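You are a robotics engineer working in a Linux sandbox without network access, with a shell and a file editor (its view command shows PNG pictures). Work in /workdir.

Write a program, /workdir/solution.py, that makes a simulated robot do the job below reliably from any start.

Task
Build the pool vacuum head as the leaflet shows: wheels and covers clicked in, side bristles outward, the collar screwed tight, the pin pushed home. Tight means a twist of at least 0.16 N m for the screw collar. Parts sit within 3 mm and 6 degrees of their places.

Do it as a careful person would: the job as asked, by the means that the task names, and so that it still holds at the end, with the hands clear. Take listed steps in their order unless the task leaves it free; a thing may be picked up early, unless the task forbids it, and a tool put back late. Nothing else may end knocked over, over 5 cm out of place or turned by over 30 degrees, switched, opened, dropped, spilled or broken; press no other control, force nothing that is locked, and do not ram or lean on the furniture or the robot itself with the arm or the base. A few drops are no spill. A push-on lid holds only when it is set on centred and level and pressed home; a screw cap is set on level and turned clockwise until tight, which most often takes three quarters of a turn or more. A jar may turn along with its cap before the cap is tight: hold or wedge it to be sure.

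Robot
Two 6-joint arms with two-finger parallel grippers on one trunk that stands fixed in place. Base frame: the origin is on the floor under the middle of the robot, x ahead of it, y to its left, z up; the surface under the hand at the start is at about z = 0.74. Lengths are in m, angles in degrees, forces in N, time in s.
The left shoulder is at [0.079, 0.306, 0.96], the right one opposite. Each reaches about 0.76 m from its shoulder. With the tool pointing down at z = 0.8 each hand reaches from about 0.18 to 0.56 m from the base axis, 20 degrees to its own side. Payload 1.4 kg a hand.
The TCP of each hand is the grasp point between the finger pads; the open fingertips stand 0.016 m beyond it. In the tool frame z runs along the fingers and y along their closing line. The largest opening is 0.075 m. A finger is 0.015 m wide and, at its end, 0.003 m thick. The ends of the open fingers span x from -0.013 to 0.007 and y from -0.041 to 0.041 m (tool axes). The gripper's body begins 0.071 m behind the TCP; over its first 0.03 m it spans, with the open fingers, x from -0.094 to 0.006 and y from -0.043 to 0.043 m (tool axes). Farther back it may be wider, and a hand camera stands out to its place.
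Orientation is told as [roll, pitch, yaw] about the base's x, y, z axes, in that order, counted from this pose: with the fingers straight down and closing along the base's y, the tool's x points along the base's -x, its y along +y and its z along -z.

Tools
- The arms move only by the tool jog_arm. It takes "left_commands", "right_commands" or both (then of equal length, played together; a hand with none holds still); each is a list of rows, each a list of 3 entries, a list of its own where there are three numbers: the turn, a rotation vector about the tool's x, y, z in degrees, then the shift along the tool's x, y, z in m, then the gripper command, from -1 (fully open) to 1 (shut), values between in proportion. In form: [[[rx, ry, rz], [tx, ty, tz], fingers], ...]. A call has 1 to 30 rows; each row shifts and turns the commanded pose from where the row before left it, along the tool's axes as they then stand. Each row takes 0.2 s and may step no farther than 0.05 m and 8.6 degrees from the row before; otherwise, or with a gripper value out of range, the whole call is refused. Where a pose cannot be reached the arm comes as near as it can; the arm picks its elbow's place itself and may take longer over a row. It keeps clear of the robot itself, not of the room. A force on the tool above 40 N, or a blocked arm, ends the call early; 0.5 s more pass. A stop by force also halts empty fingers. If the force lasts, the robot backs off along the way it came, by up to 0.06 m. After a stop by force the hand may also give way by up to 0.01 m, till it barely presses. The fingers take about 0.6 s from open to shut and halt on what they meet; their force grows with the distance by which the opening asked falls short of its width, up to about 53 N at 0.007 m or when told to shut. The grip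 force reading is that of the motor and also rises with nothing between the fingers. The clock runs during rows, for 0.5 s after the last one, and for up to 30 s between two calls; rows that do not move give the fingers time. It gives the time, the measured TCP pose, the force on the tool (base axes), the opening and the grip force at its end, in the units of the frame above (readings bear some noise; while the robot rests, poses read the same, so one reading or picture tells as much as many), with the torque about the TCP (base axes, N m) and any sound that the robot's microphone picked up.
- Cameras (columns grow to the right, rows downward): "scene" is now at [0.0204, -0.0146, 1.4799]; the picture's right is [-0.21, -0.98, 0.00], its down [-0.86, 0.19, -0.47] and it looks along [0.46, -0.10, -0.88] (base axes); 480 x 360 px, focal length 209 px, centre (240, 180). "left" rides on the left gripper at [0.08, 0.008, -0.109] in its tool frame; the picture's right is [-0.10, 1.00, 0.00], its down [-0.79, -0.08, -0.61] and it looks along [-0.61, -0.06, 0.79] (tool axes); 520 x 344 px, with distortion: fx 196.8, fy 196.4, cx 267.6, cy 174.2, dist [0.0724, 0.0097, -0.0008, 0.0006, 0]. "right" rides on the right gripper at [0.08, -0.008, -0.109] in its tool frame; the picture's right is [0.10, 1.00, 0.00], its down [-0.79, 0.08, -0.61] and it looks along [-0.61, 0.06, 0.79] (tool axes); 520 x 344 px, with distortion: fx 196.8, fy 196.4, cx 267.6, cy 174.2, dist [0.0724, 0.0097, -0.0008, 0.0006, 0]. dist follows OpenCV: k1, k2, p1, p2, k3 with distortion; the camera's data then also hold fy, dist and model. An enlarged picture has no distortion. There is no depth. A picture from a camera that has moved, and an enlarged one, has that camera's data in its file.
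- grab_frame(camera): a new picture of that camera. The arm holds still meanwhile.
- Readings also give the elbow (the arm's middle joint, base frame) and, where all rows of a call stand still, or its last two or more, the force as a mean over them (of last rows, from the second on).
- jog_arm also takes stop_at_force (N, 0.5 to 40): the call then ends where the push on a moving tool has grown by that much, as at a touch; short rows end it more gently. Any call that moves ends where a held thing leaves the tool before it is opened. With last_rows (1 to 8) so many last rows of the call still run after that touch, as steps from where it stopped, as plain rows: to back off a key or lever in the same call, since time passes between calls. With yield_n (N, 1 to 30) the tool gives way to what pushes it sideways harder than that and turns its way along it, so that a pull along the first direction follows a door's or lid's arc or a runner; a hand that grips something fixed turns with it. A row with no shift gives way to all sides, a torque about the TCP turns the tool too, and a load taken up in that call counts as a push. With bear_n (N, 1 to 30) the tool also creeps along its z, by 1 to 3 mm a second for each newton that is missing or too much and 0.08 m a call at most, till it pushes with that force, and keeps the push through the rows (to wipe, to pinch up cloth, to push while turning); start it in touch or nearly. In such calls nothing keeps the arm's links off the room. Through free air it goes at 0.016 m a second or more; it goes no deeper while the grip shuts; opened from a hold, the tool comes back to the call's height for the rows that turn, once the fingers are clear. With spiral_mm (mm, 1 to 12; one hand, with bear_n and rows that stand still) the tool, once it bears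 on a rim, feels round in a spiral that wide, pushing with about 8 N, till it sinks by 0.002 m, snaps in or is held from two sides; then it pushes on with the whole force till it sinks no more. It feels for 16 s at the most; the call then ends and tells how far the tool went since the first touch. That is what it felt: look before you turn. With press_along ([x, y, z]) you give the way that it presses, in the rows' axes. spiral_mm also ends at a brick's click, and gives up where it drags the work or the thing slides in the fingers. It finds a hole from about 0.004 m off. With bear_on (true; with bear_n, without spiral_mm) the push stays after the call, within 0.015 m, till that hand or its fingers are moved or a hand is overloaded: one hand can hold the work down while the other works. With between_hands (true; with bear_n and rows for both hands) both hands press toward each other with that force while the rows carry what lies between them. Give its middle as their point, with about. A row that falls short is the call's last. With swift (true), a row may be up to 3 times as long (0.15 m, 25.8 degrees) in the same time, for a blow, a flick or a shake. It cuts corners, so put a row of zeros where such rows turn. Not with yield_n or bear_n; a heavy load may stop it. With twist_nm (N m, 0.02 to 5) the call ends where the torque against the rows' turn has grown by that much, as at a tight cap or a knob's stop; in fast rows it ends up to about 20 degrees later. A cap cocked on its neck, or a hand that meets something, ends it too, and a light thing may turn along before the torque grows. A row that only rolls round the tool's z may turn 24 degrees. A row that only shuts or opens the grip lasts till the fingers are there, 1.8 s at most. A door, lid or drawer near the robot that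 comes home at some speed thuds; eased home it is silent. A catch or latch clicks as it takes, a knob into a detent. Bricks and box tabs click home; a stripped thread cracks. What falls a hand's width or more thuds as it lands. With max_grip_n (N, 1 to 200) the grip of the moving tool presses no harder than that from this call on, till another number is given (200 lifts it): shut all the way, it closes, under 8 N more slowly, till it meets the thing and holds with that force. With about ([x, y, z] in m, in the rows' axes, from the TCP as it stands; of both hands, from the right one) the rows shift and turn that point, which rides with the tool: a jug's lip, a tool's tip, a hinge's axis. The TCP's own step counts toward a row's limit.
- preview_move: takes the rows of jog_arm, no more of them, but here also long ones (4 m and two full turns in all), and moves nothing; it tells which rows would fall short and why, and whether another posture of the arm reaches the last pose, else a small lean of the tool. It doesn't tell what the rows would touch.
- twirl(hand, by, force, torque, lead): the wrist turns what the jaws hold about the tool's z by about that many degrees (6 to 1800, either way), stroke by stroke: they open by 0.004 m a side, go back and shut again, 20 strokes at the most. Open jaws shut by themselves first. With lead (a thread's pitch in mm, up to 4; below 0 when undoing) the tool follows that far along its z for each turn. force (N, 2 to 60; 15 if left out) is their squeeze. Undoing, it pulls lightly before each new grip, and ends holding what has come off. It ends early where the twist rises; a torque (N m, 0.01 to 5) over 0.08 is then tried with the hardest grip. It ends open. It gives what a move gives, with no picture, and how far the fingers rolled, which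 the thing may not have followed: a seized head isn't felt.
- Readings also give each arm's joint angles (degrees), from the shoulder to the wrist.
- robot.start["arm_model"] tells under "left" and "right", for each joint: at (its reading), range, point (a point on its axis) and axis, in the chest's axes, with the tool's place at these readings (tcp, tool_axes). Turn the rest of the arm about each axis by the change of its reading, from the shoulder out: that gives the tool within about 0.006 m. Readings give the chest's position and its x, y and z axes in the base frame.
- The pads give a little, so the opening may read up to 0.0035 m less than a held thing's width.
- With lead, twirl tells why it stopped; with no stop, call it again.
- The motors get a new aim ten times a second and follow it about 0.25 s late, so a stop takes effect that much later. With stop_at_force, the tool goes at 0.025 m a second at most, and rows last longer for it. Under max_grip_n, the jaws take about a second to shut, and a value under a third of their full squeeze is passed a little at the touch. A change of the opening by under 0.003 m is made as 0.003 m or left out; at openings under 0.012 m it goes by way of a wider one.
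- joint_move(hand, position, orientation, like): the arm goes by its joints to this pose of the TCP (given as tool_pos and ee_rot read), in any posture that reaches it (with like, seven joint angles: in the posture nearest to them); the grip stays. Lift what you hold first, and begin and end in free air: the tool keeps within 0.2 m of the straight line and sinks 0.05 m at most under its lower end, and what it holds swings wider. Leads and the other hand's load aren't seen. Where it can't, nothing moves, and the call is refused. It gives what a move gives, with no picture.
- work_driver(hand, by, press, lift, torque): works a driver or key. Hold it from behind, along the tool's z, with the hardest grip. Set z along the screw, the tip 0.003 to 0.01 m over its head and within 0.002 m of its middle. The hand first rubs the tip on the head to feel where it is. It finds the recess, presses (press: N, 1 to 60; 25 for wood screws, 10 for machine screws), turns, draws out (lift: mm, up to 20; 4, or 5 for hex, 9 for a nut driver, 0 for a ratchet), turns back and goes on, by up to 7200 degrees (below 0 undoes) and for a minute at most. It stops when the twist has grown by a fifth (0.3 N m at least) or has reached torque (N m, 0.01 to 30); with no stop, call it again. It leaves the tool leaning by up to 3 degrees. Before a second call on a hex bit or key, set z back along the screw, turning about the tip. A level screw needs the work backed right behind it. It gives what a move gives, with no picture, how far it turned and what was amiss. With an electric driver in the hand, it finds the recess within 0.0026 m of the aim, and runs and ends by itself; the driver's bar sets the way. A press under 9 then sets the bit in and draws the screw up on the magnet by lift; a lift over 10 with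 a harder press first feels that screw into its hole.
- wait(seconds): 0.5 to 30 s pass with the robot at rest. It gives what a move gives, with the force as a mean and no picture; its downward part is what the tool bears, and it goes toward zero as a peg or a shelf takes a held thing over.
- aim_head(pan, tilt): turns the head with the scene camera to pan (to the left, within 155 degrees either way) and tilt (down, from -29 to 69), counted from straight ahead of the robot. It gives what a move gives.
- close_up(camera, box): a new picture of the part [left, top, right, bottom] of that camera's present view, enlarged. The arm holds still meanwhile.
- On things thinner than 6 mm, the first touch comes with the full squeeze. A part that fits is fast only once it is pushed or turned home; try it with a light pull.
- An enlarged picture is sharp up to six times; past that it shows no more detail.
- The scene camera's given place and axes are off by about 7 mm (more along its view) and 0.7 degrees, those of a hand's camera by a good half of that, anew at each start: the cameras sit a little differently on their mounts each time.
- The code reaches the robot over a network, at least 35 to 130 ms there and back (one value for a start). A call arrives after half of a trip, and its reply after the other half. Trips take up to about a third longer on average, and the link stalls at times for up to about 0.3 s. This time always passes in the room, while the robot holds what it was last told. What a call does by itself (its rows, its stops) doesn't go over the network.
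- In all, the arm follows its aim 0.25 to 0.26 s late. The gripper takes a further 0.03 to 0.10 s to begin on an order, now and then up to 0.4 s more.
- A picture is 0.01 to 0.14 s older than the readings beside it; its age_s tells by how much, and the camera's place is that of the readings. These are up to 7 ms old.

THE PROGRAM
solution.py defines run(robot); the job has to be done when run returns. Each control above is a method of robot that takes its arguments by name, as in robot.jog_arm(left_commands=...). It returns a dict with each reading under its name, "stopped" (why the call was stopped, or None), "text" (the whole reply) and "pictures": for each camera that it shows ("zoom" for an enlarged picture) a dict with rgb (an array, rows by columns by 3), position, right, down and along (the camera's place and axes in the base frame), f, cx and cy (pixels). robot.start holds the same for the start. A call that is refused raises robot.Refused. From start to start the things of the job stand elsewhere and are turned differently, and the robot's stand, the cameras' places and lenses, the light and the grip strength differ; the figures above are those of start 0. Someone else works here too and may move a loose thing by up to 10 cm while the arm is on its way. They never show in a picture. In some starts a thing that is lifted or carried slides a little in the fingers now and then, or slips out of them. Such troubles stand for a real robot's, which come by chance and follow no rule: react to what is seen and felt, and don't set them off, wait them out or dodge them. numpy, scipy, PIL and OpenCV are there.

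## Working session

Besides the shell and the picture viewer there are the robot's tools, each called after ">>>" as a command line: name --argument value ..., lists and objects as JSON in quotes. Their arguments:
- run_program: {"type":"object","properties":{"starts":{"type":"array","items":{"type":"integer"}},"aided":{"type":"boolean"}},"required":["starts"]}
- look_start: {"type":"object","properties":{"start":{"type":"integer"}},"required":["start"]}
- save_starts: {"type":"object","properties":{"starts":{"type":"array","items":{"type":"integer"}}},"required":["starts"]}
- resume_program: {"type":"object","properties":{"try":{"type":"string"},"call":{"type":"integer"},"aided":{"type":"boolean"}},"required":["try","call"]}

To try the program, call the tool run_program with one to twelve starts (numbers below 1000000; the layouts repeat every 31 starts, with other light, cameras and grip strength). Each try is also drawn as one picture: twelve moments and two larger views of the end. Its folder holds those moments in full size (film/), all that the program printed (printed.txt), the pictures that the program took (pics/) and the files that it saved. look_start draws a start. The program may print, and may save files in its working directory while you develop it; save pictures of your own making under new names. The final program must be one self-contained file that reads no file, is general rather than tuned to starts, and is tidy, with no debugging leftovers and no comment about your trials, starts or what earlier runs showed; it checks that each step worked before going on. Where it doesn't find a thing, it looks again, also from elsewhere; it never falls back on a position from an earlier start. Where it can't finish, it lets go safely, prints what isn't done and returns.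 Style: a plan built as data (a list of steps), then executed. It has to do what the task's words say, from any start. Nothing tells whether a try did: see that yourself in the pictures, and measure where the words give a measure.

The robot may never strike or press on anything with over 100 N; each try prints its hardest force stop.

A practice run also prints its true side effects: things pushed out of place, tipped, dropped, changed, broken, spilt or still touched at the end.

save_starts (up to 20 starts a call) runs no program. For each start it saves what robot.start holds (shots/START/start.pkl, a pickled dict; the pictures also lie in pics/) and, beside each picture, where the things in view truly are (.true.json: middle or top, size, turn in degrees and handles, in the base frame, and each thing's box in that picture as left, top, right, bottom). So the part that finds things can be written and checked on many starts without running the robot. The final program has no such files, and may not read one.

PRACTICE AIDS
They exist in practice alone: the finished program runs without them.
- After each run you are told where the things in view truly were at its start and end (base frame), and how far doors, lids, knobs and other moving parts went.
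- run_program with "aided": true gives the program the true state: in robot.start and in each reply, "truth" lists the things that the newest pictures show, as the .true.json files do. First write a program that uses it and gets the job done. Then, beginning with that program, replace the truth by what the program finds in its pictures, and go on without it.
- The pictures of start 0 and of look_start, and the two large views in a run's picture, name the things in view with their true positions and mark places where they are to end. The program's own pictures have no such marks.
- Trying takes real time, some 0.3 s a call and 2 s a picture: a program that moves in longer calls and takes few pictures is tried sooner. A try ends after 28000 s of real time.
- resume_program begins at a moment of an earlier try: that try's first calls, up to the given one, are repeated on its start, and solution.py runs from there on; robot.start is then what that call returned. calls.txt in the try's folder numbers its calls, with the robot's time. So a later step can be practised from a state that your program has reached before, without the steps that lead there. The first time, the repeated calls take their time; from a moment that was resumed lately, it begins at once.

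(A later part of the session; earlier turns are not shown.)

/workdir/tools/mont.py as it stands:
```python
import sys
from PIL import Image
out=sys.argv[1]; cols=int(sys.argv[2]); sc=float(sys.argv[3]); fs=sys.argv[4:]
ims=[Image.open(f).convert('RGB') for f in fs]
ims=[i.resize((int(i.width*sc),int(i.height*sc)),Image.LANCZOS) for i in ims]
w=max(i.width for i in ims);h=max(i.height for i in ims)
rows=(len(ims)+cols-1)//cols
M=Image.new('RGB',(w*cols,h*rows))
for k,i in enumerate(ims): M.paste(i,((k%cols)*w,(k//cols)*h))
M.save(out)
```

```bash
cd /workdir && cat src/c_vision.py && cat dev/hooks.py && cat dev/x17.py && cat dev/mock.py
```

```text
# ---------------------------------------------------------------- pictures

def ramp(v, lo, hi):
    return np.clip((v - lo) / (hi - lo), 0, 1)


def given_pose(shot):
    axes = np.array([shot['right'], shot['down'], shot['along']]).T
    return pose(shot['position'], Rotation.from_matrix(axes).as_matrix())


class Picture:
    """A picture without distortion, taken from pose T, of things about `distance` away."""

    def __init__(self, shot, T, distance):
        self.rgb, self.f, self.T, self.distance = shot['rgb'], shot['f'], T, distance
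        self.centre = np.array([shot['cx'], shot['cy']]) - 0.5
        self.size = np.array(self.rgb.shape[1::-1])
        self.image = cv2.GaussianBlur(self.rgb.astype(np.float32), (0, 0), 0.7)
        self.maps = {}

    def pixels(self, C):
        return C[..., :2] / np.maximum(C[..., 2:], 1e-3) * self.f + self.centre

    def project(self, P):
        return self.pixels(apply(inv(self.T), P))

    def rays(self, u):
        return np.concatenate([(u - self.centre) / self.f, np.ones_like(u[..., :1])], -1) @ self.T[:3, :3].T

    def on_plane(self, u, point, normal=UP):
        rays = self.rays(u)
        return self.T[:3, 3] + rays * (np.dot(point - self.T[:3, 3], normal) / (rays @ normal))[..., None]

    def ground(self, z):
        """For every pixel, the point at that height which it shows; far away where it looks over it."""
        rays = self.rays(np.dstack(np.meshgrid(*(np.arange(n, dtype=float) for n in self.size))))
        return self.T[:3, 3] + rays * ((z - self.T[2, 3]) / np.minimum(rays[..., 2:], -0.01))

    def scale(self, point):
        """Pixels to the metre at that point."""
        return self.f / max(0.08, self.T[:3, 2] @ (point - self.T[:3, 3]))

    def grain(self):
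        """Two maps that tell the direction of edges: cosine and sine of twice its angle, faded where there is none."""
        if 'grain' not in self.maps:
            soft = cv2.GaussianBlur(np.sqrt(self.image + 4) * 16, (0, 0), 0.9)
            gx, gy = cv2.Sobel(soft, -1, 1, 0) / 8, cv2.Sobel(soft, -1, 0, 1) / 8
            xx, yy, xy = (gx * gx).sum(2), (gy * gy).sum(2), (gx * gy).sum(2)
            self.maps['grain'] = (xx - yy) / (xx + yy + 30), 2 * xy / (xx + yy + 30)
        return self.maps['grain']

    def tone(self, name):
        """How well each pixel has the named colour (0 to 1), taking the table around it as a neutral grey."""
        if name not in self.maps:
            if 'relative' not in self.maps:
                small = cv2.resize(self.rgb, None, fx=0.125, fy=0.125, interpolation=cv2.INTER_AREA)
                plain = (np.ptp(small, axis=2) < 0.22 * small.max(2)) & (small.max(2) > 70)
                small[~plain] = np.median(small[plain], 0) if plain.any() else 150
                ground = cv2.medianBlur(small, min(99, int(0.008 * self.f / self.distance) * 2 + 1))
                ground = cv2.resize(cv2.blur(ground.astype(np.float32), (3, 3)), tuple(self.size))
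                r, g, b = cv2.split(np.log(self.image + 10) - np.log(ground + 10))
                self.maps['relative'] = g, r - g, g - b
            self.maps[name] = TONES[name](*self.maps['relative']).astype(np.float32)
        return self.maps[name]

    def cover(self, shape, T):
        """The pixels that the shape's solids cover."""
        mask = np.zeros(self.rgb.shape[:2], np.uint8)
        for corners in shape.corners:
            u = np.clip(self.project(apply(T, corners)), -4000, 4000)
            cv2.fillConvexPoly(mask, cv2.convexHull(np.round(u * 16).astype(np.int32)), 1, shift=4)
        return mask


def neutral(red, yellow):
    return ramp(np.hypot(red, yellow), 0.35, 0.2)


TONES = {
    'blue': lambda light, red, yellow: ramp(-red - yellow, 0.35, 0.7),
    'yellow': lambda light, red, yellow: ramp(yellow - red, 0.3, 0.55) * ramp(red, 0.6, 0.45),
    'orange': lambda light, red, yellow: ramp(red, 0.38, 0.55) * ramp(yellow - 0.5 * red, -0.1, 0.1),
    'red': lambda light, red, yellow: ramp(red, 0.5, 0.8) * ramp(yellow - 0.5 * red, 0.1, -0.1),
    'card': lambda light, red, yellow: ramp(red + yellow, 0.3, 0.5) * ramp(red, 0.6, 0.45) * ramp(yellow, 1.0, 0.8),
    'white': lambda light, red, yellow: ramp(light, 0.03, 0.25) * neutral(red, yellow),
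    'grey': lambda light, red, yellow: ramp(-red - yellow, 0.025, 0.065) * neutral(red, yellow) * ramp(light, -1.4, -1),
    'dark': lambda light, red, yellow: ramp(-light - 2 * yellow, 0.3, 0.7) * ramp(red, 0.5, 0.3),
}


def visible(shape, T, pic, others=(), gap=5):
    """Edge points of the shape at T that the picture shows, gap pixels apart: points, pixels and normals there."""
    eye, M = apply(inv(T), pic.T[:3, 3]), inv(pic.T) @ T
    P, tangent = shape.samples(eye, gap / pic.scale(T[:3, 3]))
    C = apply(M, P)
    u = pic.pixels(C)
    i = np.flatnonzero((C[:, 2] > 0.02) & (u > 3).all(1) & (u < pic.size - 4).all(1))
    for other, at in others:
        i = i[~other.hides(apply(inv(at) @ T, P[i]), apply(inv(at), pic.T[:3, 3]), 0.6 * MM)]
    i = i[~shape.hides(P[i], eye)]
    t = (pic.pixels(C[i] + 1e-4 * tangent[i] @ M[:3, :3].T) - u[i]) * C[i, 2:] / (1e-4 * pic.f)
    length = np.linalg.norm(t, axis=1)
    keep = length > 0.2
    return P[i[keep]], u[i[keep]], t[keep, ::-1] * [-1, 1] / length[keep, None]


def read(image, u):
    return image[tuple(np.clip(np.round(u).astype(int), 0, np.array(image.shape[1::-1]) - 1).T[::-1])]


def window_sum(image, u, weights, reach):
    """For every shift within reach, the weighted sum of the image at the shifted pixels u."""
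    if not len(u):
        return np.zeros((2 * reach + 1, 2 * reach + 1), np.float32)
    u = np.round(u).astype(int)
    lo, hi = u.min(0), u.max(0) + 1
    kernel = np.zeros((hi - lo)[::-1], np.float32)
    np.add.at(kernel, tuple((u - lo).T[::-1]), weights)
    patch = cv2.warpAffine(image, np.float32([[1, 0, reach - lo[0]], [0, 1, reach - lo[1]]]),
                           tuple(hi - lo + 2 * reach), flags=cv2.INTER_NEAREST)
    return cv2.matchTemplate(patch, kernel, cv2.TM_CCORR)


def likeness(shape, tone, T, pic, others=(), reach=0):
    """For every shift within reach: how well the shape's edges, and the colour step at its outline, suit the picture."""
    _, u, n = visible(shape, T, pic, others, 3)
    if len(u) < 8:
        return np.zeros((2, 2 * reach + 1, 2 * reach + 1))
    cos, sin = pic.grain()
    edges = (window_sum(cos, u, n[:, 0] ** 2 - n[:, 1] ** 2, reach) + window_sum(sin, u, 2 * n[:, 0] * n[:, 1], reach))
    mask = pic.cover(shape, T)
    inward = read(mask, u + 2 * n).astype(np.float32) - read(mask, u - 2 * n)
    colour = window_sum(pic.tone(tone), np.r_[u + 2 * n, u - 2 * n], np.r_[inward, -inward], reach)
    return np.array([edges / len(u), colour / max(8, abs(inward).sum())])


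def search(shape, tone, guesses, pic, others, reach, normal=UP):
    """Slides each guessed pose by up to reach (m) in the plane of that normal; gives (score, pose), best first."""
    found = []
    for T in guesses:
        pixels = int(np.ceil(reach * pic.scale(T[:3, 3])))
        fall = np.linspace(-1, 1, 2 * pixels + 1) ** 2
        score = likeness(shape, tone, T, pic, others, pixels).sum(0) - 0.04 * (fall + fall[:, None])
        shift = np.array(np.unravel_index(score.argmax(), score.shape)[::-1]) - pixels
        seen = visible(shape, T, pic, (), 12)[0]
        middle = apply(T, seen.mean(0)) if len(seen) else T[:3, 3]
        found.append((score.max(), shifted(T, pic.on_plane(pic.project(middle) + shift, middle, normal) - middle)))
    return sorted(found, key=lambda f: -f[0])


def edge_marks(image, u, n, reach):
    """The strongest steps of colour along the normals n: their offsets in pixels and their strengths."""
    along = np.arange(-reach - 2, reach + 3, dtype=np.float32)
    steps = []
    for side in (-1.5, 0, 1.5):
        xy = ((u + side * n[:, ::-1] * [1, -1])[:, None] + along[:, None] * n[:, None]).astype(np.float32)
        v = cv2.remap(image, xy, None, cv2.INTER_LINEAR, borderMode=cv2.BORDER_REPLICATE).reshape(*xy.shape[:2], -1)
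        steps.append((v[:, 2:] - v[:, :-2]) * 4 / np.sqrt(v.mean(1, keepdims=True) + 4))
    m = np.linalg.norm(sum(steps) / 3, axis=2) - 0.5 * np.linalg.norm(steps[0] - steps[2], axis=2)
    a, b, c = m[:, :-2], m[:, 1:-1], m[:, 2:]
    peak = np.where((b > a) & (b >= c) & (b > 1.6), b, 0)
    place = along[2:-2] + np.clip(0.5 * (a - c) / np.minimum(a - 2 * b + c, -1e-6), -0.5, 0.5)
    best = np.argsort(-peak * np.exp(-0.5 * (along[2:-2] / reach) ** 2), axis=1)[:, :4]
    return np.take_along_axis(place, best, 1), np.take_along_axis(peak, best, 1)


def choose_marks(residual, strength, sigma):
    """For each edge point the mark that suits it best: its residual and its weight."""
    weight = strength / (strength + 5) * np.exp(-0.5 * (residual / sigma) ** 2)
    best = weight.argmax(1)[:, None]
    return np.take_along_axis(residual, best, 1)[:, 0], np.take_along_axis(weight, best, 1)[:, 0]


def slopes(pic, T, P, n):
    """The pixels of the shape's points P, and how a shift and a turn of the shape move them along their normals."""
    arms = P @ T[:3, :3].T
    C = apply(inv(pic.T), arms + T[:3, 3])
    g = np.c_[n, -(n * C[:, :2]).sum(1) / C[:, 2]] * (pic.f / C[:, 2:]) @ pic.T[:3, :3].T
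    return pic.pixels(C), np.c_[g, np.cross(arms, g)]


def belief(shift, turn, R=np.eye(3)):
    """The information matrix of a pose that is known to so many mm and degrees along and about the axes R."""
    A = np.kron(np.eye(2), R)
    return A @ np.diag(np.r_[np.ones(3) * shift * MM, np.ones(3) * turn * DEG] ** -2) @ A.T


class Outline:
    """The edges of a shape that some pictures show from about the pose T; with a tone, its silhouette in that tone."""

    def __init__(self, shape, T, pics, others=(), tone=None, gap=5):
        self.views = []
        for pic in pics:
            P, u, n = visible(shape, T, pic, others, gap)
            if tone and len(P):
                mask = pic.cover(shape, T)
                outer = read(mask, u + 2 * n) != read(mask, u - 2 * n)
                P, n = P[outer], n[outer]
            if len(P):
                self.views.append((pic, pic.tone(tone) * 80 + 20 if tone else pic.image, P, n))

    def best(self, starts, info, step, margin, prior=None):
        """The best fit from these starts, and from hops of `step` mm as long as they better it by the margin."""
        best = (starts[0], -1.0)
        for _ in range(5):
            found = max((self.fit(T, info, (3, 1.5, 0.8), prior) for T in starts), key=lambda f: f[1])
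            if found[1] < best[1] + margin:
                break
            best, starts = found, [shifted(found[0], d * step * MM) for d in np.r_[np.eye(3), -np.eye(3)]]
        return best

    def fit(self, T, info, reaches, prior=None):
        """Moves the shape till its edges lie on those of the pictures, which are sought within the reaches (mm)
        in turn. Gives the pose and how well it fits (0 to 1)."""
        prior, quality = T if prior is None else prior, 0.0
        for reach in reaches if self.views else ():
            marks = []
            for pic, image, P, n in self.views:
                u, pixels = pic.project(apply(T, P)), max(2, round(reach * MM * pic.scale(apply(T, P.mean(0)))))
                marks.append((pic, P, u, n, pixels, *edge_marks(image, u, n, pixels)))
            for share in np.geomspace(0.6, 0.25, 5):
                H, b, weights = info.copy(), info @ offset(T, prior), []
                for pic, P, u, n, pixels, place, strength in marks:
                    now, J = slopes(pic, T, P, n)
                    sigma = max(0.7, share * pixels)
                    residual, weight = choose_marks(place - ((now - u) * n).sum(1)[:, None], strength, sigma)
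                    k = weight / (2 * sigma) ** 2
                    H += (J.T * k) @ J
                    b += J.T @ (k * residual)
                    weights.append(weight)
                T = moved(T, np.linalg.solve(H, b))
            quality = np.concatenate(weights).sum() / max(30, sum(map(len, weights)))
        return T, float(quality)


def fit(shape, T, pics, info, others=(), reaches=(3, 1.2, 0.5), prior=None, tone=None):
    """Fits the shape to the pictures, or to a tone in them; what it shows of itself is found anew halfway."""
    prior, half = T if prior is None else prior, (len(reaches) + 1) // 2
    for part in filter(None, (reaches[:half], reaches[half:])):
        T, quality = Outline(shape, T, pics, others, tone).fit(T, info, part, prior)
    return T, quality


def measure(shape, T, pics, info, others, prior=None):
    """Fits the shape to the pictures from about T, taking care not to settle on a neighbouring edge."""
    prior = T if prior is None else prior
    T = Outline(shape, T, pics, others).best([T], info, 2.5, 0.04, prior)[0]
    return fit(shape, T, pics, info, others, (1.2, 0.6), prior)


def blobs(pic, kind, free, count):
    """The pixels in the free part of the picture at which patches of the kind's tone stand out most."""
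    size = (0.05 if kind is DECK else 0.008) * pic.f / pic.distance
    tone = pic.tone(kind.tone) + (0.7 * pic.tone('dark') if kind.tone == 'white' else 0)
    tone = cv2.medianBlur(tone, 5)
    if kind is not DECK:
        tone = cv2.morphologyEx(tone, cv2.MORPH_TOPHAT, np.ones((int(9 * size),) * 2))
    tone = cv2.GaussianBlur(tone * free, (0, 0), size)
    rows, columns = np.nonzero((tone > 0.1) & (tone == cv2.dilate(tone, np.ones((int(size * 2) * 2 + 1,) * 2))))
    peaks = []
    for u in np.c_[columns, rows][np.argsort(-tone[rows, columns])].astype(float):
        if len(peaks) < count and all(norm(u - other) > 2.5 * size for other in peaks):
            peaks.append(u)
    return peaks


def rating(kind, T, quality, pic, others):
    """How plainly the picture shows the thing at T: by the fit, the edges, the outline's colour and the inside's."""
    edges, outline = likeness(kind.shape, kind.tone, T, pic, others).ravel()
    inside = pic.cover(kind.shape, T)
    return float(quality + edges + 0.5 * outline + 0.5 * cv2.mean(pic.tone(kind.tone), inside)[0])


def match(kind, guesses, pic, others, reach, tries=3):
    """The best poses of a thing that lies within reach of one of the guesses: (rating, pose), best first."""
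    found = []
    for _, T in search(kind.shape, kind.tone, guesses, pic, others, reach)[:tries]:
        T, quality = fit(kind.shape, T, [pic], belief((6, 6, 2), (1, 1, 10)), others, (5, 3, 2))
        found.append((rating(kind, T, quality, pic, others), T))
    return sorted(found, key=lambda f: -f[0])


def share_seen(shape, T, pic, others):
    """The share of the shape's edges that neither other things nor the picture's border cut off."""
    eye = apply(inv(T), pic.T[:3, 3])
    points = shape.samples(eye, 4 / pic.scale(T[:3, 3]))[0]
    return len(visible(shape, T, pic, others, 4)[0]) / max(1, (~shape.hides(points, eye)).sum())


def mosaic(robot):
    """The scene camera's view of the table, enlarged piece by piece and matched in brightness."""
    robot.aim_head(pan=0, tilt=60)
    whole = robot.grab_frame(camera='scene')['pictures']['scene']['rgb'].astype(np.float32)
    height, width = whole.shape[0] // 4, whole.shape[1] // 4
    shots, tiles = [], []
    for top, left in grid(np.arange(2) * height + whole.shape[0] * 5 // 18, np.arange(4) * width).tolist():
        shots.append(robot.close_up(camera='scene', box=[left, top, left + width, top + height])['pictures']['zoom'])
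        small = cv2.resize(shots[-1]['rgb'], (width, height), interpolation=cv2.INTER_AREA)
        gain = np.median((whole[top:top + height, left:left + width] + 5) / (small + 5.0), (0, 1))
        tiles.append(np.clip(shots[-1]['rgb'] * gain, 0, 255).astype(np.uint8))
    shot = dict(shots[0], rgb=np.vstack([np.hstack(tiles[:4]), np.hstack(tiles[4:])]))
    return Picture(shot, given_pose(shot), (shot['position'][2] - TABLE) * 1.15)


import pickle, time, traceback, os
np.set_printoptions(precision=1, suppress=True, linewidth=220)
DEV = dict(moves=[], fits=[], decks=[], t=0, n=0, keys=set(), log=None, calls=0)
def note(*a):
    if DEV['log'] is None: DEV['log'] = open('log.txt', 'w')
    print('%4d %5.0f' % (DEV['calls'], DEV['t']), *a, file=DEV['log'], flush=True)
def dev_reply(arm, r):
    DEV['t'] = r['time']
    new = set(r) - DEV['keys']; DEV['keys'] |= set(r)
    if new and len(new) < 6: note('KEYS', {k: str(r[k])[:150] for k in new})
    if r.get('stopped'): note('STOPPED', r['stopped'], '|', r['text'][:300].replace('\n', ' '))
def dev_move(arm, path, way, peak):
    DEV['moves'].append(dict(t=DEV['t'], side=arm.side, q0=path[0], goal=path[-1], q=arm.q, aim=peak, way=way, load=arm.load))
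def dev_kick(arm, turns, start): DEV.setdefault('kicks', []).append(dict(t=DEV['t'], side=arm.side, turns=turns, got=arm.q - start, q=start, st=arm.friction.sticking.copy(), load=arm.load))
def dev_pic(pic): return dict(jpg=cv2.imencode('.jpg', pic.rgb, [1, 95])[1], f=pic.f, c=pic.centre, cam=pic.T, d=pic.distance)
def dev_deck(bench, pics, hand, reach):
    w = DEV['w']; K = {id(k.shape): k.name for k in PARTS}
    DEV['decks'].append(dict(n=DEV['n'] + 1, t=DEV['t'], pics=[dev_pic(p) for p in pics], tool=hand[0][1], w=w.arm.opening, held=[(K[id(s)], T) for s, T in hand[1:]], reach=reach, deck=bench.deck, side=w.arm.side,
                             fitted=[(t.kind.name, t.T) for t in bench.fitted], q=w.arm.q, strain=w.arm.strain, mount=w.arm.mount, load=w.arm.load))
def dev_fit(stage, name, q, T, pic=None, shape=None, others=(), extra=None):
    if pic is None: return
    DEV['n'] += 1; os.makedirs('ov', exist_ok=True); im = pic.rgb.copy()
    for p in visible(shape, T, pic, others, 6)[1]: cv2.circle(im, tuple(np.round(p * 16).astype(int)), 8, (255, 0, 0), -1, cv2.LINE_AA, 4)
    cv2.putText(im, '%d %s %s %s' % (DEV['n'], stage, name, np.round(q, 2).tolist()), (3, 14), 0, .5, (0, 255, 0), 1)
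    cv2.imwrite('ov/%03d_%s_%s.jpg' % (DEV['n'], stage, name), im[..., ::-1])
    if stage != 'deck': note('   fit', DEV['n'], stage, name, np.round(q, 2).tolist(), T[:3, 3] * 1e3)
    if stage in ('inspect', 'held', 'seated'):
        DEV['fits'].append(dict(n=DEV['n'], stage=stage, name=name, q=q, T=T, jpg=cv2.imencode('.jpg', pic.rgb, [1, 93])[1], f=pic.f, c=pic.centre, cam=pic.T, tool=others[0][1], w=DEV['w'].arm.opening, deck=DEV['w'].bench.deck, extra=extra))
class Counting:
    def __init__(s, robot): s.r = robot; s.start = robot.start; s.Refused = robot.Refused
    def __getattr__(s, k):
        def f(**kw):
            DEV['calls'] += 1
            return getattr(s.r, k)(**kw)
        return f
def dev_state(w, name, step):
    S = dict(calls=DEV['calls'], step=step, arms=[{k: getattr(a, k) for k in ('aim', 'q', 'mount', 'fingers', 'load', 'opening', 'strain')} | dict(cal=a.calibration.values, views=a.calibration.views, fr=(a.friction.terms, a.friction.spread)) for a in w.arms],
             arm=w.arm and w.arm.side, deck=w.bench.deck, middle=w.bench.middle, loose=[(t.kind.name, t.T) for t in w.bench.loose], fitted=[(t.kind.name, t.T) for t in w.bench.fitted],
             start={k: v for k, v in DEV['start'].items() if k not in ('pictures', 'text', 'truth')} | dict(pictures={k: dict(v, rgb=v['rgb'].shape) for k, v in DEV['start']['pictures'].items()}))
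    os.makedirs('state', exist_ok=True); pickle.dump(S, open('state/%s.pkl' % name, 'wb')); note('STATE', name)
def dev_restore(robot, S):
    now = robot.start; st = S['start']; robot.start = DEV['start'] = dict(st, pictures={k: dict(v, rgb=np.zeros(v['rgb'], np.uint8)) for k, v in st['pictures'].items()})
    w = DEV['w'] = Job(robot); K = {k.name: k for k in PARTS + [TRAY, STAND]}
    for a, s in zip(w.arms, S['arms']):
        for k in ('aim', 'q', 'mount', 'fingers', 'load', 'opening', 'strain'): setattr(a, k, s[k])
        a.calibration.use(s['cal']); a.calibration.views = s['views']; a.friction.terms, a.friction.spread = s['fr']
        if a.side == S['arm']: w.arm = a
    b = w.bench; b.deck, b.middle = S['deck'], S['middle']; b.loose = [Thing(K[n], T) for n, T in S['loose']]; b.fitted = [Thing(K[n], T) for n, T in S['fitted']]
    DEV['calls'] = S['calls']; w.step = S['step']
    return w
def dev_save():
    pickle.dump(dict(moves=DEV['moves'], fits=DEV['fits'], decks=DEV['decks'], kicks=DEV.get('kicks')), open('data.pkl', 'wb'))
def dev_claim(tag):
    for k in range(99):
        try: os.close(os.open('/tmp/claim_%s_%d' % (tag, k), os.O_CREAT | os.O_EXCL)); return k
        except FileExistsError: pass
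def dev_run(robot, only=range(99), state=None, go_on=False):
    robot = Counting(robot); DEV['start'] = robot.start; t0 = time.time(); failed = []
    w = DEV['w'] = dev_restore(robot, state) if state else Job(robot)
    try:
        for i, (name, *step) in enumerate(plan()):
            if state and i <= state['step'] or i not in only or {18: 17, 20: 19, 21: 20}.get(i) in failed: continue
            note('STEP', i, name, 'real %.0f cpu %.0f' % (time.time() - t0, time.process_time()))
            trouble = w.attempt(*step)
            if trouble:
                print('FAILED', name, repr(trouble)); failed += [i] + [20] * (i == 19); w.give_up()
                if not go_on or i == 0: break
            dev_state(w, '%02d' % i, i); dev_save()
    except Exception as e:
        note(traceback.format_exc()); print(repr(e))
    dev_save()
def run(robot):
    k = dev_claim('17'); note('claim', k)
    A = [0, 5, 6, 7, 8, *range(15, 23)]; B = [0, 1, 2, *range(5, 15), 22]
    dev_run(robot, B if k % 5 in (1, 3) else A, go_on=True)
"""mock.py layouts...: runs the whole plan on an ideal robot with the vision patched out."""
from lib2 import *
import lib2, traceback
V=os.environ.get('V')
class Mock:
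    class Refused(Exception): pass
    def __init__(s,st):
        s.start=pickle.load(open(f'../shots/{st%31}/start.pkl','rb')); s.r={k:v for k,v in s.start.items() if k!='pictures'}; s.r['stopped']=None; s.calls=0; s.t=0
        s.cmd={d:pose(s.r[d+'_tool_pos'],Rotation.from_euler('xyz',s.r[d+'_ee_rot'],degrees=True).as_matrix()@DOWN) for d in ('left','right')}; s.q={}; s.turned=0
    def out(s,d):
        a=s.w.arms[d=='right']; c=a.chain.ik(s.cmd[d])-a.sag(a.q); q=s.q.get(d,c); b=a.friction.lead(np.ones(6),a.chain.levers(q))-a.friction.lead(np.zeros(6),a.chain.levers(q))
        s.q[d]=q=np.clip(q,c-abs(b),c+abs(b)); T=a.chain.fk(q)
        s.r[d+'_tool_pos']=T[:3,3]; s.r[d+'_ee_rot']=Rotation.from_matrix(T[:3,:3]@DOWN).as_euler('xyz',degrees=True)
    def jog_arm(s,left_commands=None,right_commands=None,**o):
        s.calls+=1; r={}
        for d,rows in (('left',left_commands),('right',right_commands)):
            for t,sh,f in rows or ():
                assert norm(t)<=8.6 and norm(sh)<=.05 and abs(f)<=1 and len(rows)<=30
                s.cmd[d]=s.cmd[d]@pose(sh,rot(np.array(t)*DEG)); s.out(d); s.t+=.2
                s.r[d+'_gripper_width']=(1-f)/2*WIDEST if f<1 else s.width
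                if 'twist_nm' in o:
                    s.turned+=abs(t[2])
                    if s.turned>300: return dict(s.r,stopped='twist')
        s.t+=.6
        return dict(s.r)
    def joint_move(s,hand,position,orientation,like):
        s.cmd[hand]=pose(position,Rotation.from_euler('xyz',orientation,degrees=True).as_matrix()@DOWN); s.out(hand); return dict(s.r)
    def close_up(s,camera,box): return dict(pictures=dict(zoom=dict(rgb=np.full((86,130,3),128,np.uint8),f=50,cx=65,cy=43)))
    def wait(s,seconds): return dict(s.r)
lib2.measure=lambda shape,T,*a,**k:(T,.6)
Bench.inspect=lambda *a:True
Bench.sight_deck=Bench.glimpse_deck=lambda s,*a:(s.deck,.5)
Worker.find_fingers=lambda s:True
Calibration.learn=lambda s,*a:s.views.append(a)
Friction.learn=lambda *a:None
_pick=Route.pick; _take=Worker.take; _press=Arm.press; _over=Bench.overview
def pick(s,*a):
    r=_pick(s,*a); R.width=r[2].width; return r
Route.pick=pick
def press(s,force,at,*a):
    aim=s.aim; _press(s,force*.02,at,*a)
    if norm(force)>(30 if len(R.w.bench.fitted)%3==0 else 15): s.sounds+='snap'
Arm.press=press
def nudge(s,turns): s.follow(s.q+turns,moving=turns!=0)
Arm.nudge=nudge
RELAYS=[]
_sd=Worker.set_down
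def sd(s,*a): RELAYS.append(s.kind.name); return _sd(s,*a)
Worker.set_down=sd
_dn=Worker.draw_nearer
def dn(s,t):
    pull=best_pull(s.arms,t,Relief(s.bench.obstacles(t)))[2]; RELAYS.append('PULL-'+t.kind.name); sv=s.survey
    s.survey=lambda: s.bench.loose.append(Thing(t.kind,shifted(t.T,pull*.8))); _dn(s,t); del s.survey
Worker.draw_nearer=dn
_pa=Worker.put_aside
def pa(s,t,c): _pa(s,t,c); RELAYS.append('ASIDE(%d,%d)'%tuple(s.bench.loose[-1].T[:2,3]*1e3))
Worker.put_aside=pa
if V: lib2.note=lambda *a: print('  ',*a) if a[0] in V.split(',') or V=='all' else None
else: lib2.note=lambda *a: print('   ',*a) if a[0]=='TROUBLE' else None
for st in map(int,sys.argv[1:]):
    D=pickle.load(open(glob.glob(f'../runs/*_start{st}/scene.pkl')[0],'rb')); m=mosaic0(D); lib2.mosaic=lambda r: Picture(m,given_pose(m),.85)
    R=Mock(st); w=R.w=Job(R); t0=time.time(); R.width=.05
    def over(s):
        if s.deck is None:
            f=f'../tmp/over{st}.pkl'
            if os.path.exists(f):
                s.deck,s.middle,L=pickle.load(open(f,'rb')); s.loose=[Thing(KINDS[n],T) for n,T in L]
            else:
                _over(s); pickle.dump((s.deck,s.middle,[(t.kind.name,t.T) for t in s.loose]),open(f,'wb'))
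            print(st,'missing',[k.name for k in PARTS if s.missing(k)],end=' ')
            for k in PARTS:
                if s.missing(k): s.loose.append(Thing(k,k.lying(rz(1),*(s.middle[:2]+[.22,-.27]))))
    Bench.overview=over
    try:
        for name,*step in plan():
            if V: print(name)
            tr=w.attempt(*step)
            if tr:
                print(st,'FAILED',name,repr(tr)); pickle.dump((w.bench.deck,w.bench.middle,[(t.kind.name,t.T) for t in w.bench.loose],[(t.kind.name,t.T) for t in w.bench.fitted]),open(f'../tmp/fail{st}.pkl','wb')); break
    except Exception: traceback.print_exc()
    print(st,'calls',R.calls,'time %.0f'%R.t,'cpu %.0f'%(time.time()-t0),'relays',*RELAYS,flush=True); RELAYS.clear()
```

```bash
cd /workdir && ls runs | tail -30 && cat tools/lg.sh tools/ov.sh dev/m1.py dev/lib2.py && ls runs/017_start44 runs/017_start44/state && grep -n "STEP\|TROUBLE" runs/017_start44/log.txt | head -60
```

```text
013_start49
014_start31
014_start33
014_start34
014_start35
014_start40
014_start49
015_start31
015_start33
015_start34
015_start40
016_start32
016_start36
016_start39
016_start42
016_start44
016_start46
016_start48
016_start50
017_start31
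017_start32
017_start33
017_start35
017_start37
017_start38
017_start40
017_start42
017_start44
017_start49
018_start31
#!/bin/bash
# lg.sh run from to [pattern to drop]
awk -v a=$2 -v b=$3 '$2>=a && $2<=b' runs/$1/log.txt | grep -vE "${4:- fit }" | sed -E 's/ +/ /g; s/\[ /[/g; s/\. /.0 /g' | cut -c1-150
#!/bin/bash
# ov.sh run t0 t1 stage-pattern sed-selection [cols] [scale]
python tools/mont.py tmp/m.png ${6:-3} ${7:-1} $(awk -v a=$2 -v b=$3 '$2>=a && $2<=b' runs/$1/log.txt | grep -E "fit [0-9]+ ($4)" | awk -v r=$1 '{printf "runs/%s/ov/%03d_%s_%s.jpg\n",r,$4,$5,$6}' | sed -n "$5")
"""per seating: list of strokes with the heights after them"""
import re,sys,glob
for f in sorted(glob.glob('../runs/%s_start*/log.txt'%sys.argv[1])):
    st=f.split('start')[1][:2]; kind=None; out=[]
    for l in open(f):
        w=l.replace('[',' ').replace(']',' ').split()
        if len(w)<3: continue
        if w[2]=='take': kind=w[3]; side=w[4][0]; wd=float(w[w.index('w')+1])*1e3
        if w[2]=='place' and w[3]=='True':
            q=list(map(float,w[-6:])); out.append([kind,'%s t%s %s w%.0f lean%.0f,%.0f j6 %.0f:'%(st,w[1],side,wd,180-sum(q[1:4])+0,q[4]-90,q[5])])
        if w[2]=='standing': S=list(map(float,w[3:]))
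        if w[2]=='GATE': out[-1].append('%s%.1f(%.1f,%.1f)'%('+' if w[-1]=='passed' else 'x',*S[:3]))
        if w[2]=='HEARD' and out: out[-1].append(w[-1][:6])
        if w[2] in('press','tamp') and out: out[-1].append(w[2][0]+w[3])
        if w[2]=='SEATED' and out and len(out[-1])<60: out[-1].append('S(%s,%s,%s)'%tuple(w[6:9]))
    for o in out:
        if o[0] in sys.argv[2:]: print(' '.join(o[1:int(16)]), '..%d'%len(o) if len(o)>16 else '')
import os,pickle,glob,sys,time
_d=os.path.dirname(os.path.abspath(__file__))
for _f in sorted(glob.glob(os.path.join(_d,'../src/*.py'))): exec(compile(open(_f).read(),_f,'exec'))
exec(open(os.path.join(_d,'draw.py')).read())
def dev_reply(*a): pass
dev_kick=dev_move=dev_fit=dev_deck=note=dev_reply
np.set_printoptions(precision=2,suppress=True,linewidth=200)
def mosaic0(D):
    t=D['tiles']; w=D['wide']; out=[]
    for k,z in enumerate(t):
        x,y=k%4*120,100+k//4*90; a=w['rgb'][y:y+90,x:x+120].astype(np.float32); b=cv2.resize(z['rgb'],(120,90),interpolation=cv2.INTER_AREA).astype(np.float32)
        out.append(np.clip(z['rgb']*np.median((a+5)/(b+5),(0,1)),0,255).astype(np.uint8))
    return dict(t[0],rgb=np.vstack([np.hstack(out[:4]),np.hstack(out[4:])]))
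KINDS={k.name:k for k in PARTS+[TRAY,STAND]}
def unpic(p):
    return Picture(dict(rgb=cv2.imdecode(p['jpg'],1),f=p['f'],cx=p['c'][0]+.5,cy=p['c'][1]+.5),p['cam'],p.get('d',.2))
def undeck(d):
    B=Bench(None); B.deck=d['deck'].copy(); B.fitted=[Thing(KINDS[n],T) for n,T in d['fitted']]
    return B,[unpic(p) for p in d['pics']],[(hand_shape(d['w']),d['tool'])]+[(KINDS[n].shape,T) for n,T in d['held']]
def over(pic,shape,T,others,txt='',col=(255,0,0),im=None):
    im=pic.rgb.copy() if im is None else im
    for p in visible(shape,T,pic,others,5)[1]: cv2.circle(im,tuple(np.round(p*16).astype(int)),8,col,-1,cv2.LINE_AA,4)
    cv2.putText(im,txt,(3,14),0,.5,(0,255,0),1); return im
def sheet(ims,cols,f='/workdir/tmp/m.png'):
    ims=list(ims)+[np.zeros_like(ims[0])]*(-len(ims)%cols)
    cv2.imwrite(f,np.vstack([np.hstack(ims[i:i+cols]) for i in range(0,len(ims),cols)])[...,::-1])
U=np.repeat([MM,DEG],3)
runs/017_start44:
calls.txt
data.pkl
film
film.png
log.txt
ov
pics
printed.txt
solution.py
state

runs/017_start44/state:
00.pkl
05.pkl
06.pkl
07.pkl
08.pkl
15.pkl
16.pkl
17.pkl
18.pkl
19.pkl
20.pkl
21.pkl
22.pkl
2:   0     0 STEP 0 find the parts and calibrate the arms real 0 cpu 1
32: 104   241 STEP 5 fit the weight no. 1 real 379 cpu 44
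56: 136   290 STEP 6 fit the weight no. 2 real 467 cpu 48
80: 169   345 STEP 7 fit the weight no. 3 real 574 cpu 51
104: 205   401 STEP 8 fit the weight no. 4 real 679 cpu 54
138: 259   480 STEP 15 fit the ring real 827 cpu 59
163: 292   530 TROUBLE Trouble('neither hand gets at it')
167: 296   534 STEP 16 fit the swivel real 948 cpu 64
193: 336   598 STEP 17 fit the collar real 1087 cpu 68
224: 380   668 TROUBLE Trouble('neither hand gets at it')
228: 384   673 STEP 18 screw the collar tight real 1281 cpu 74
338: 573  1074 STEP 19 fit the fork real 2579 cpu 102
384: 650  1180 STEP 20 fit the pin real 2799 cpu 107
493: 915  1580 TROUBLE Trouble('the pin does not go in')
595:1185  1976 TROUBLE Trouble('the pin does not go in')
651:1319  2172 STEP 21 push the pin home real 5071 cpu 131
665:1353  2229 STEP 22 take the hands clear real 5213 cpu 133
```

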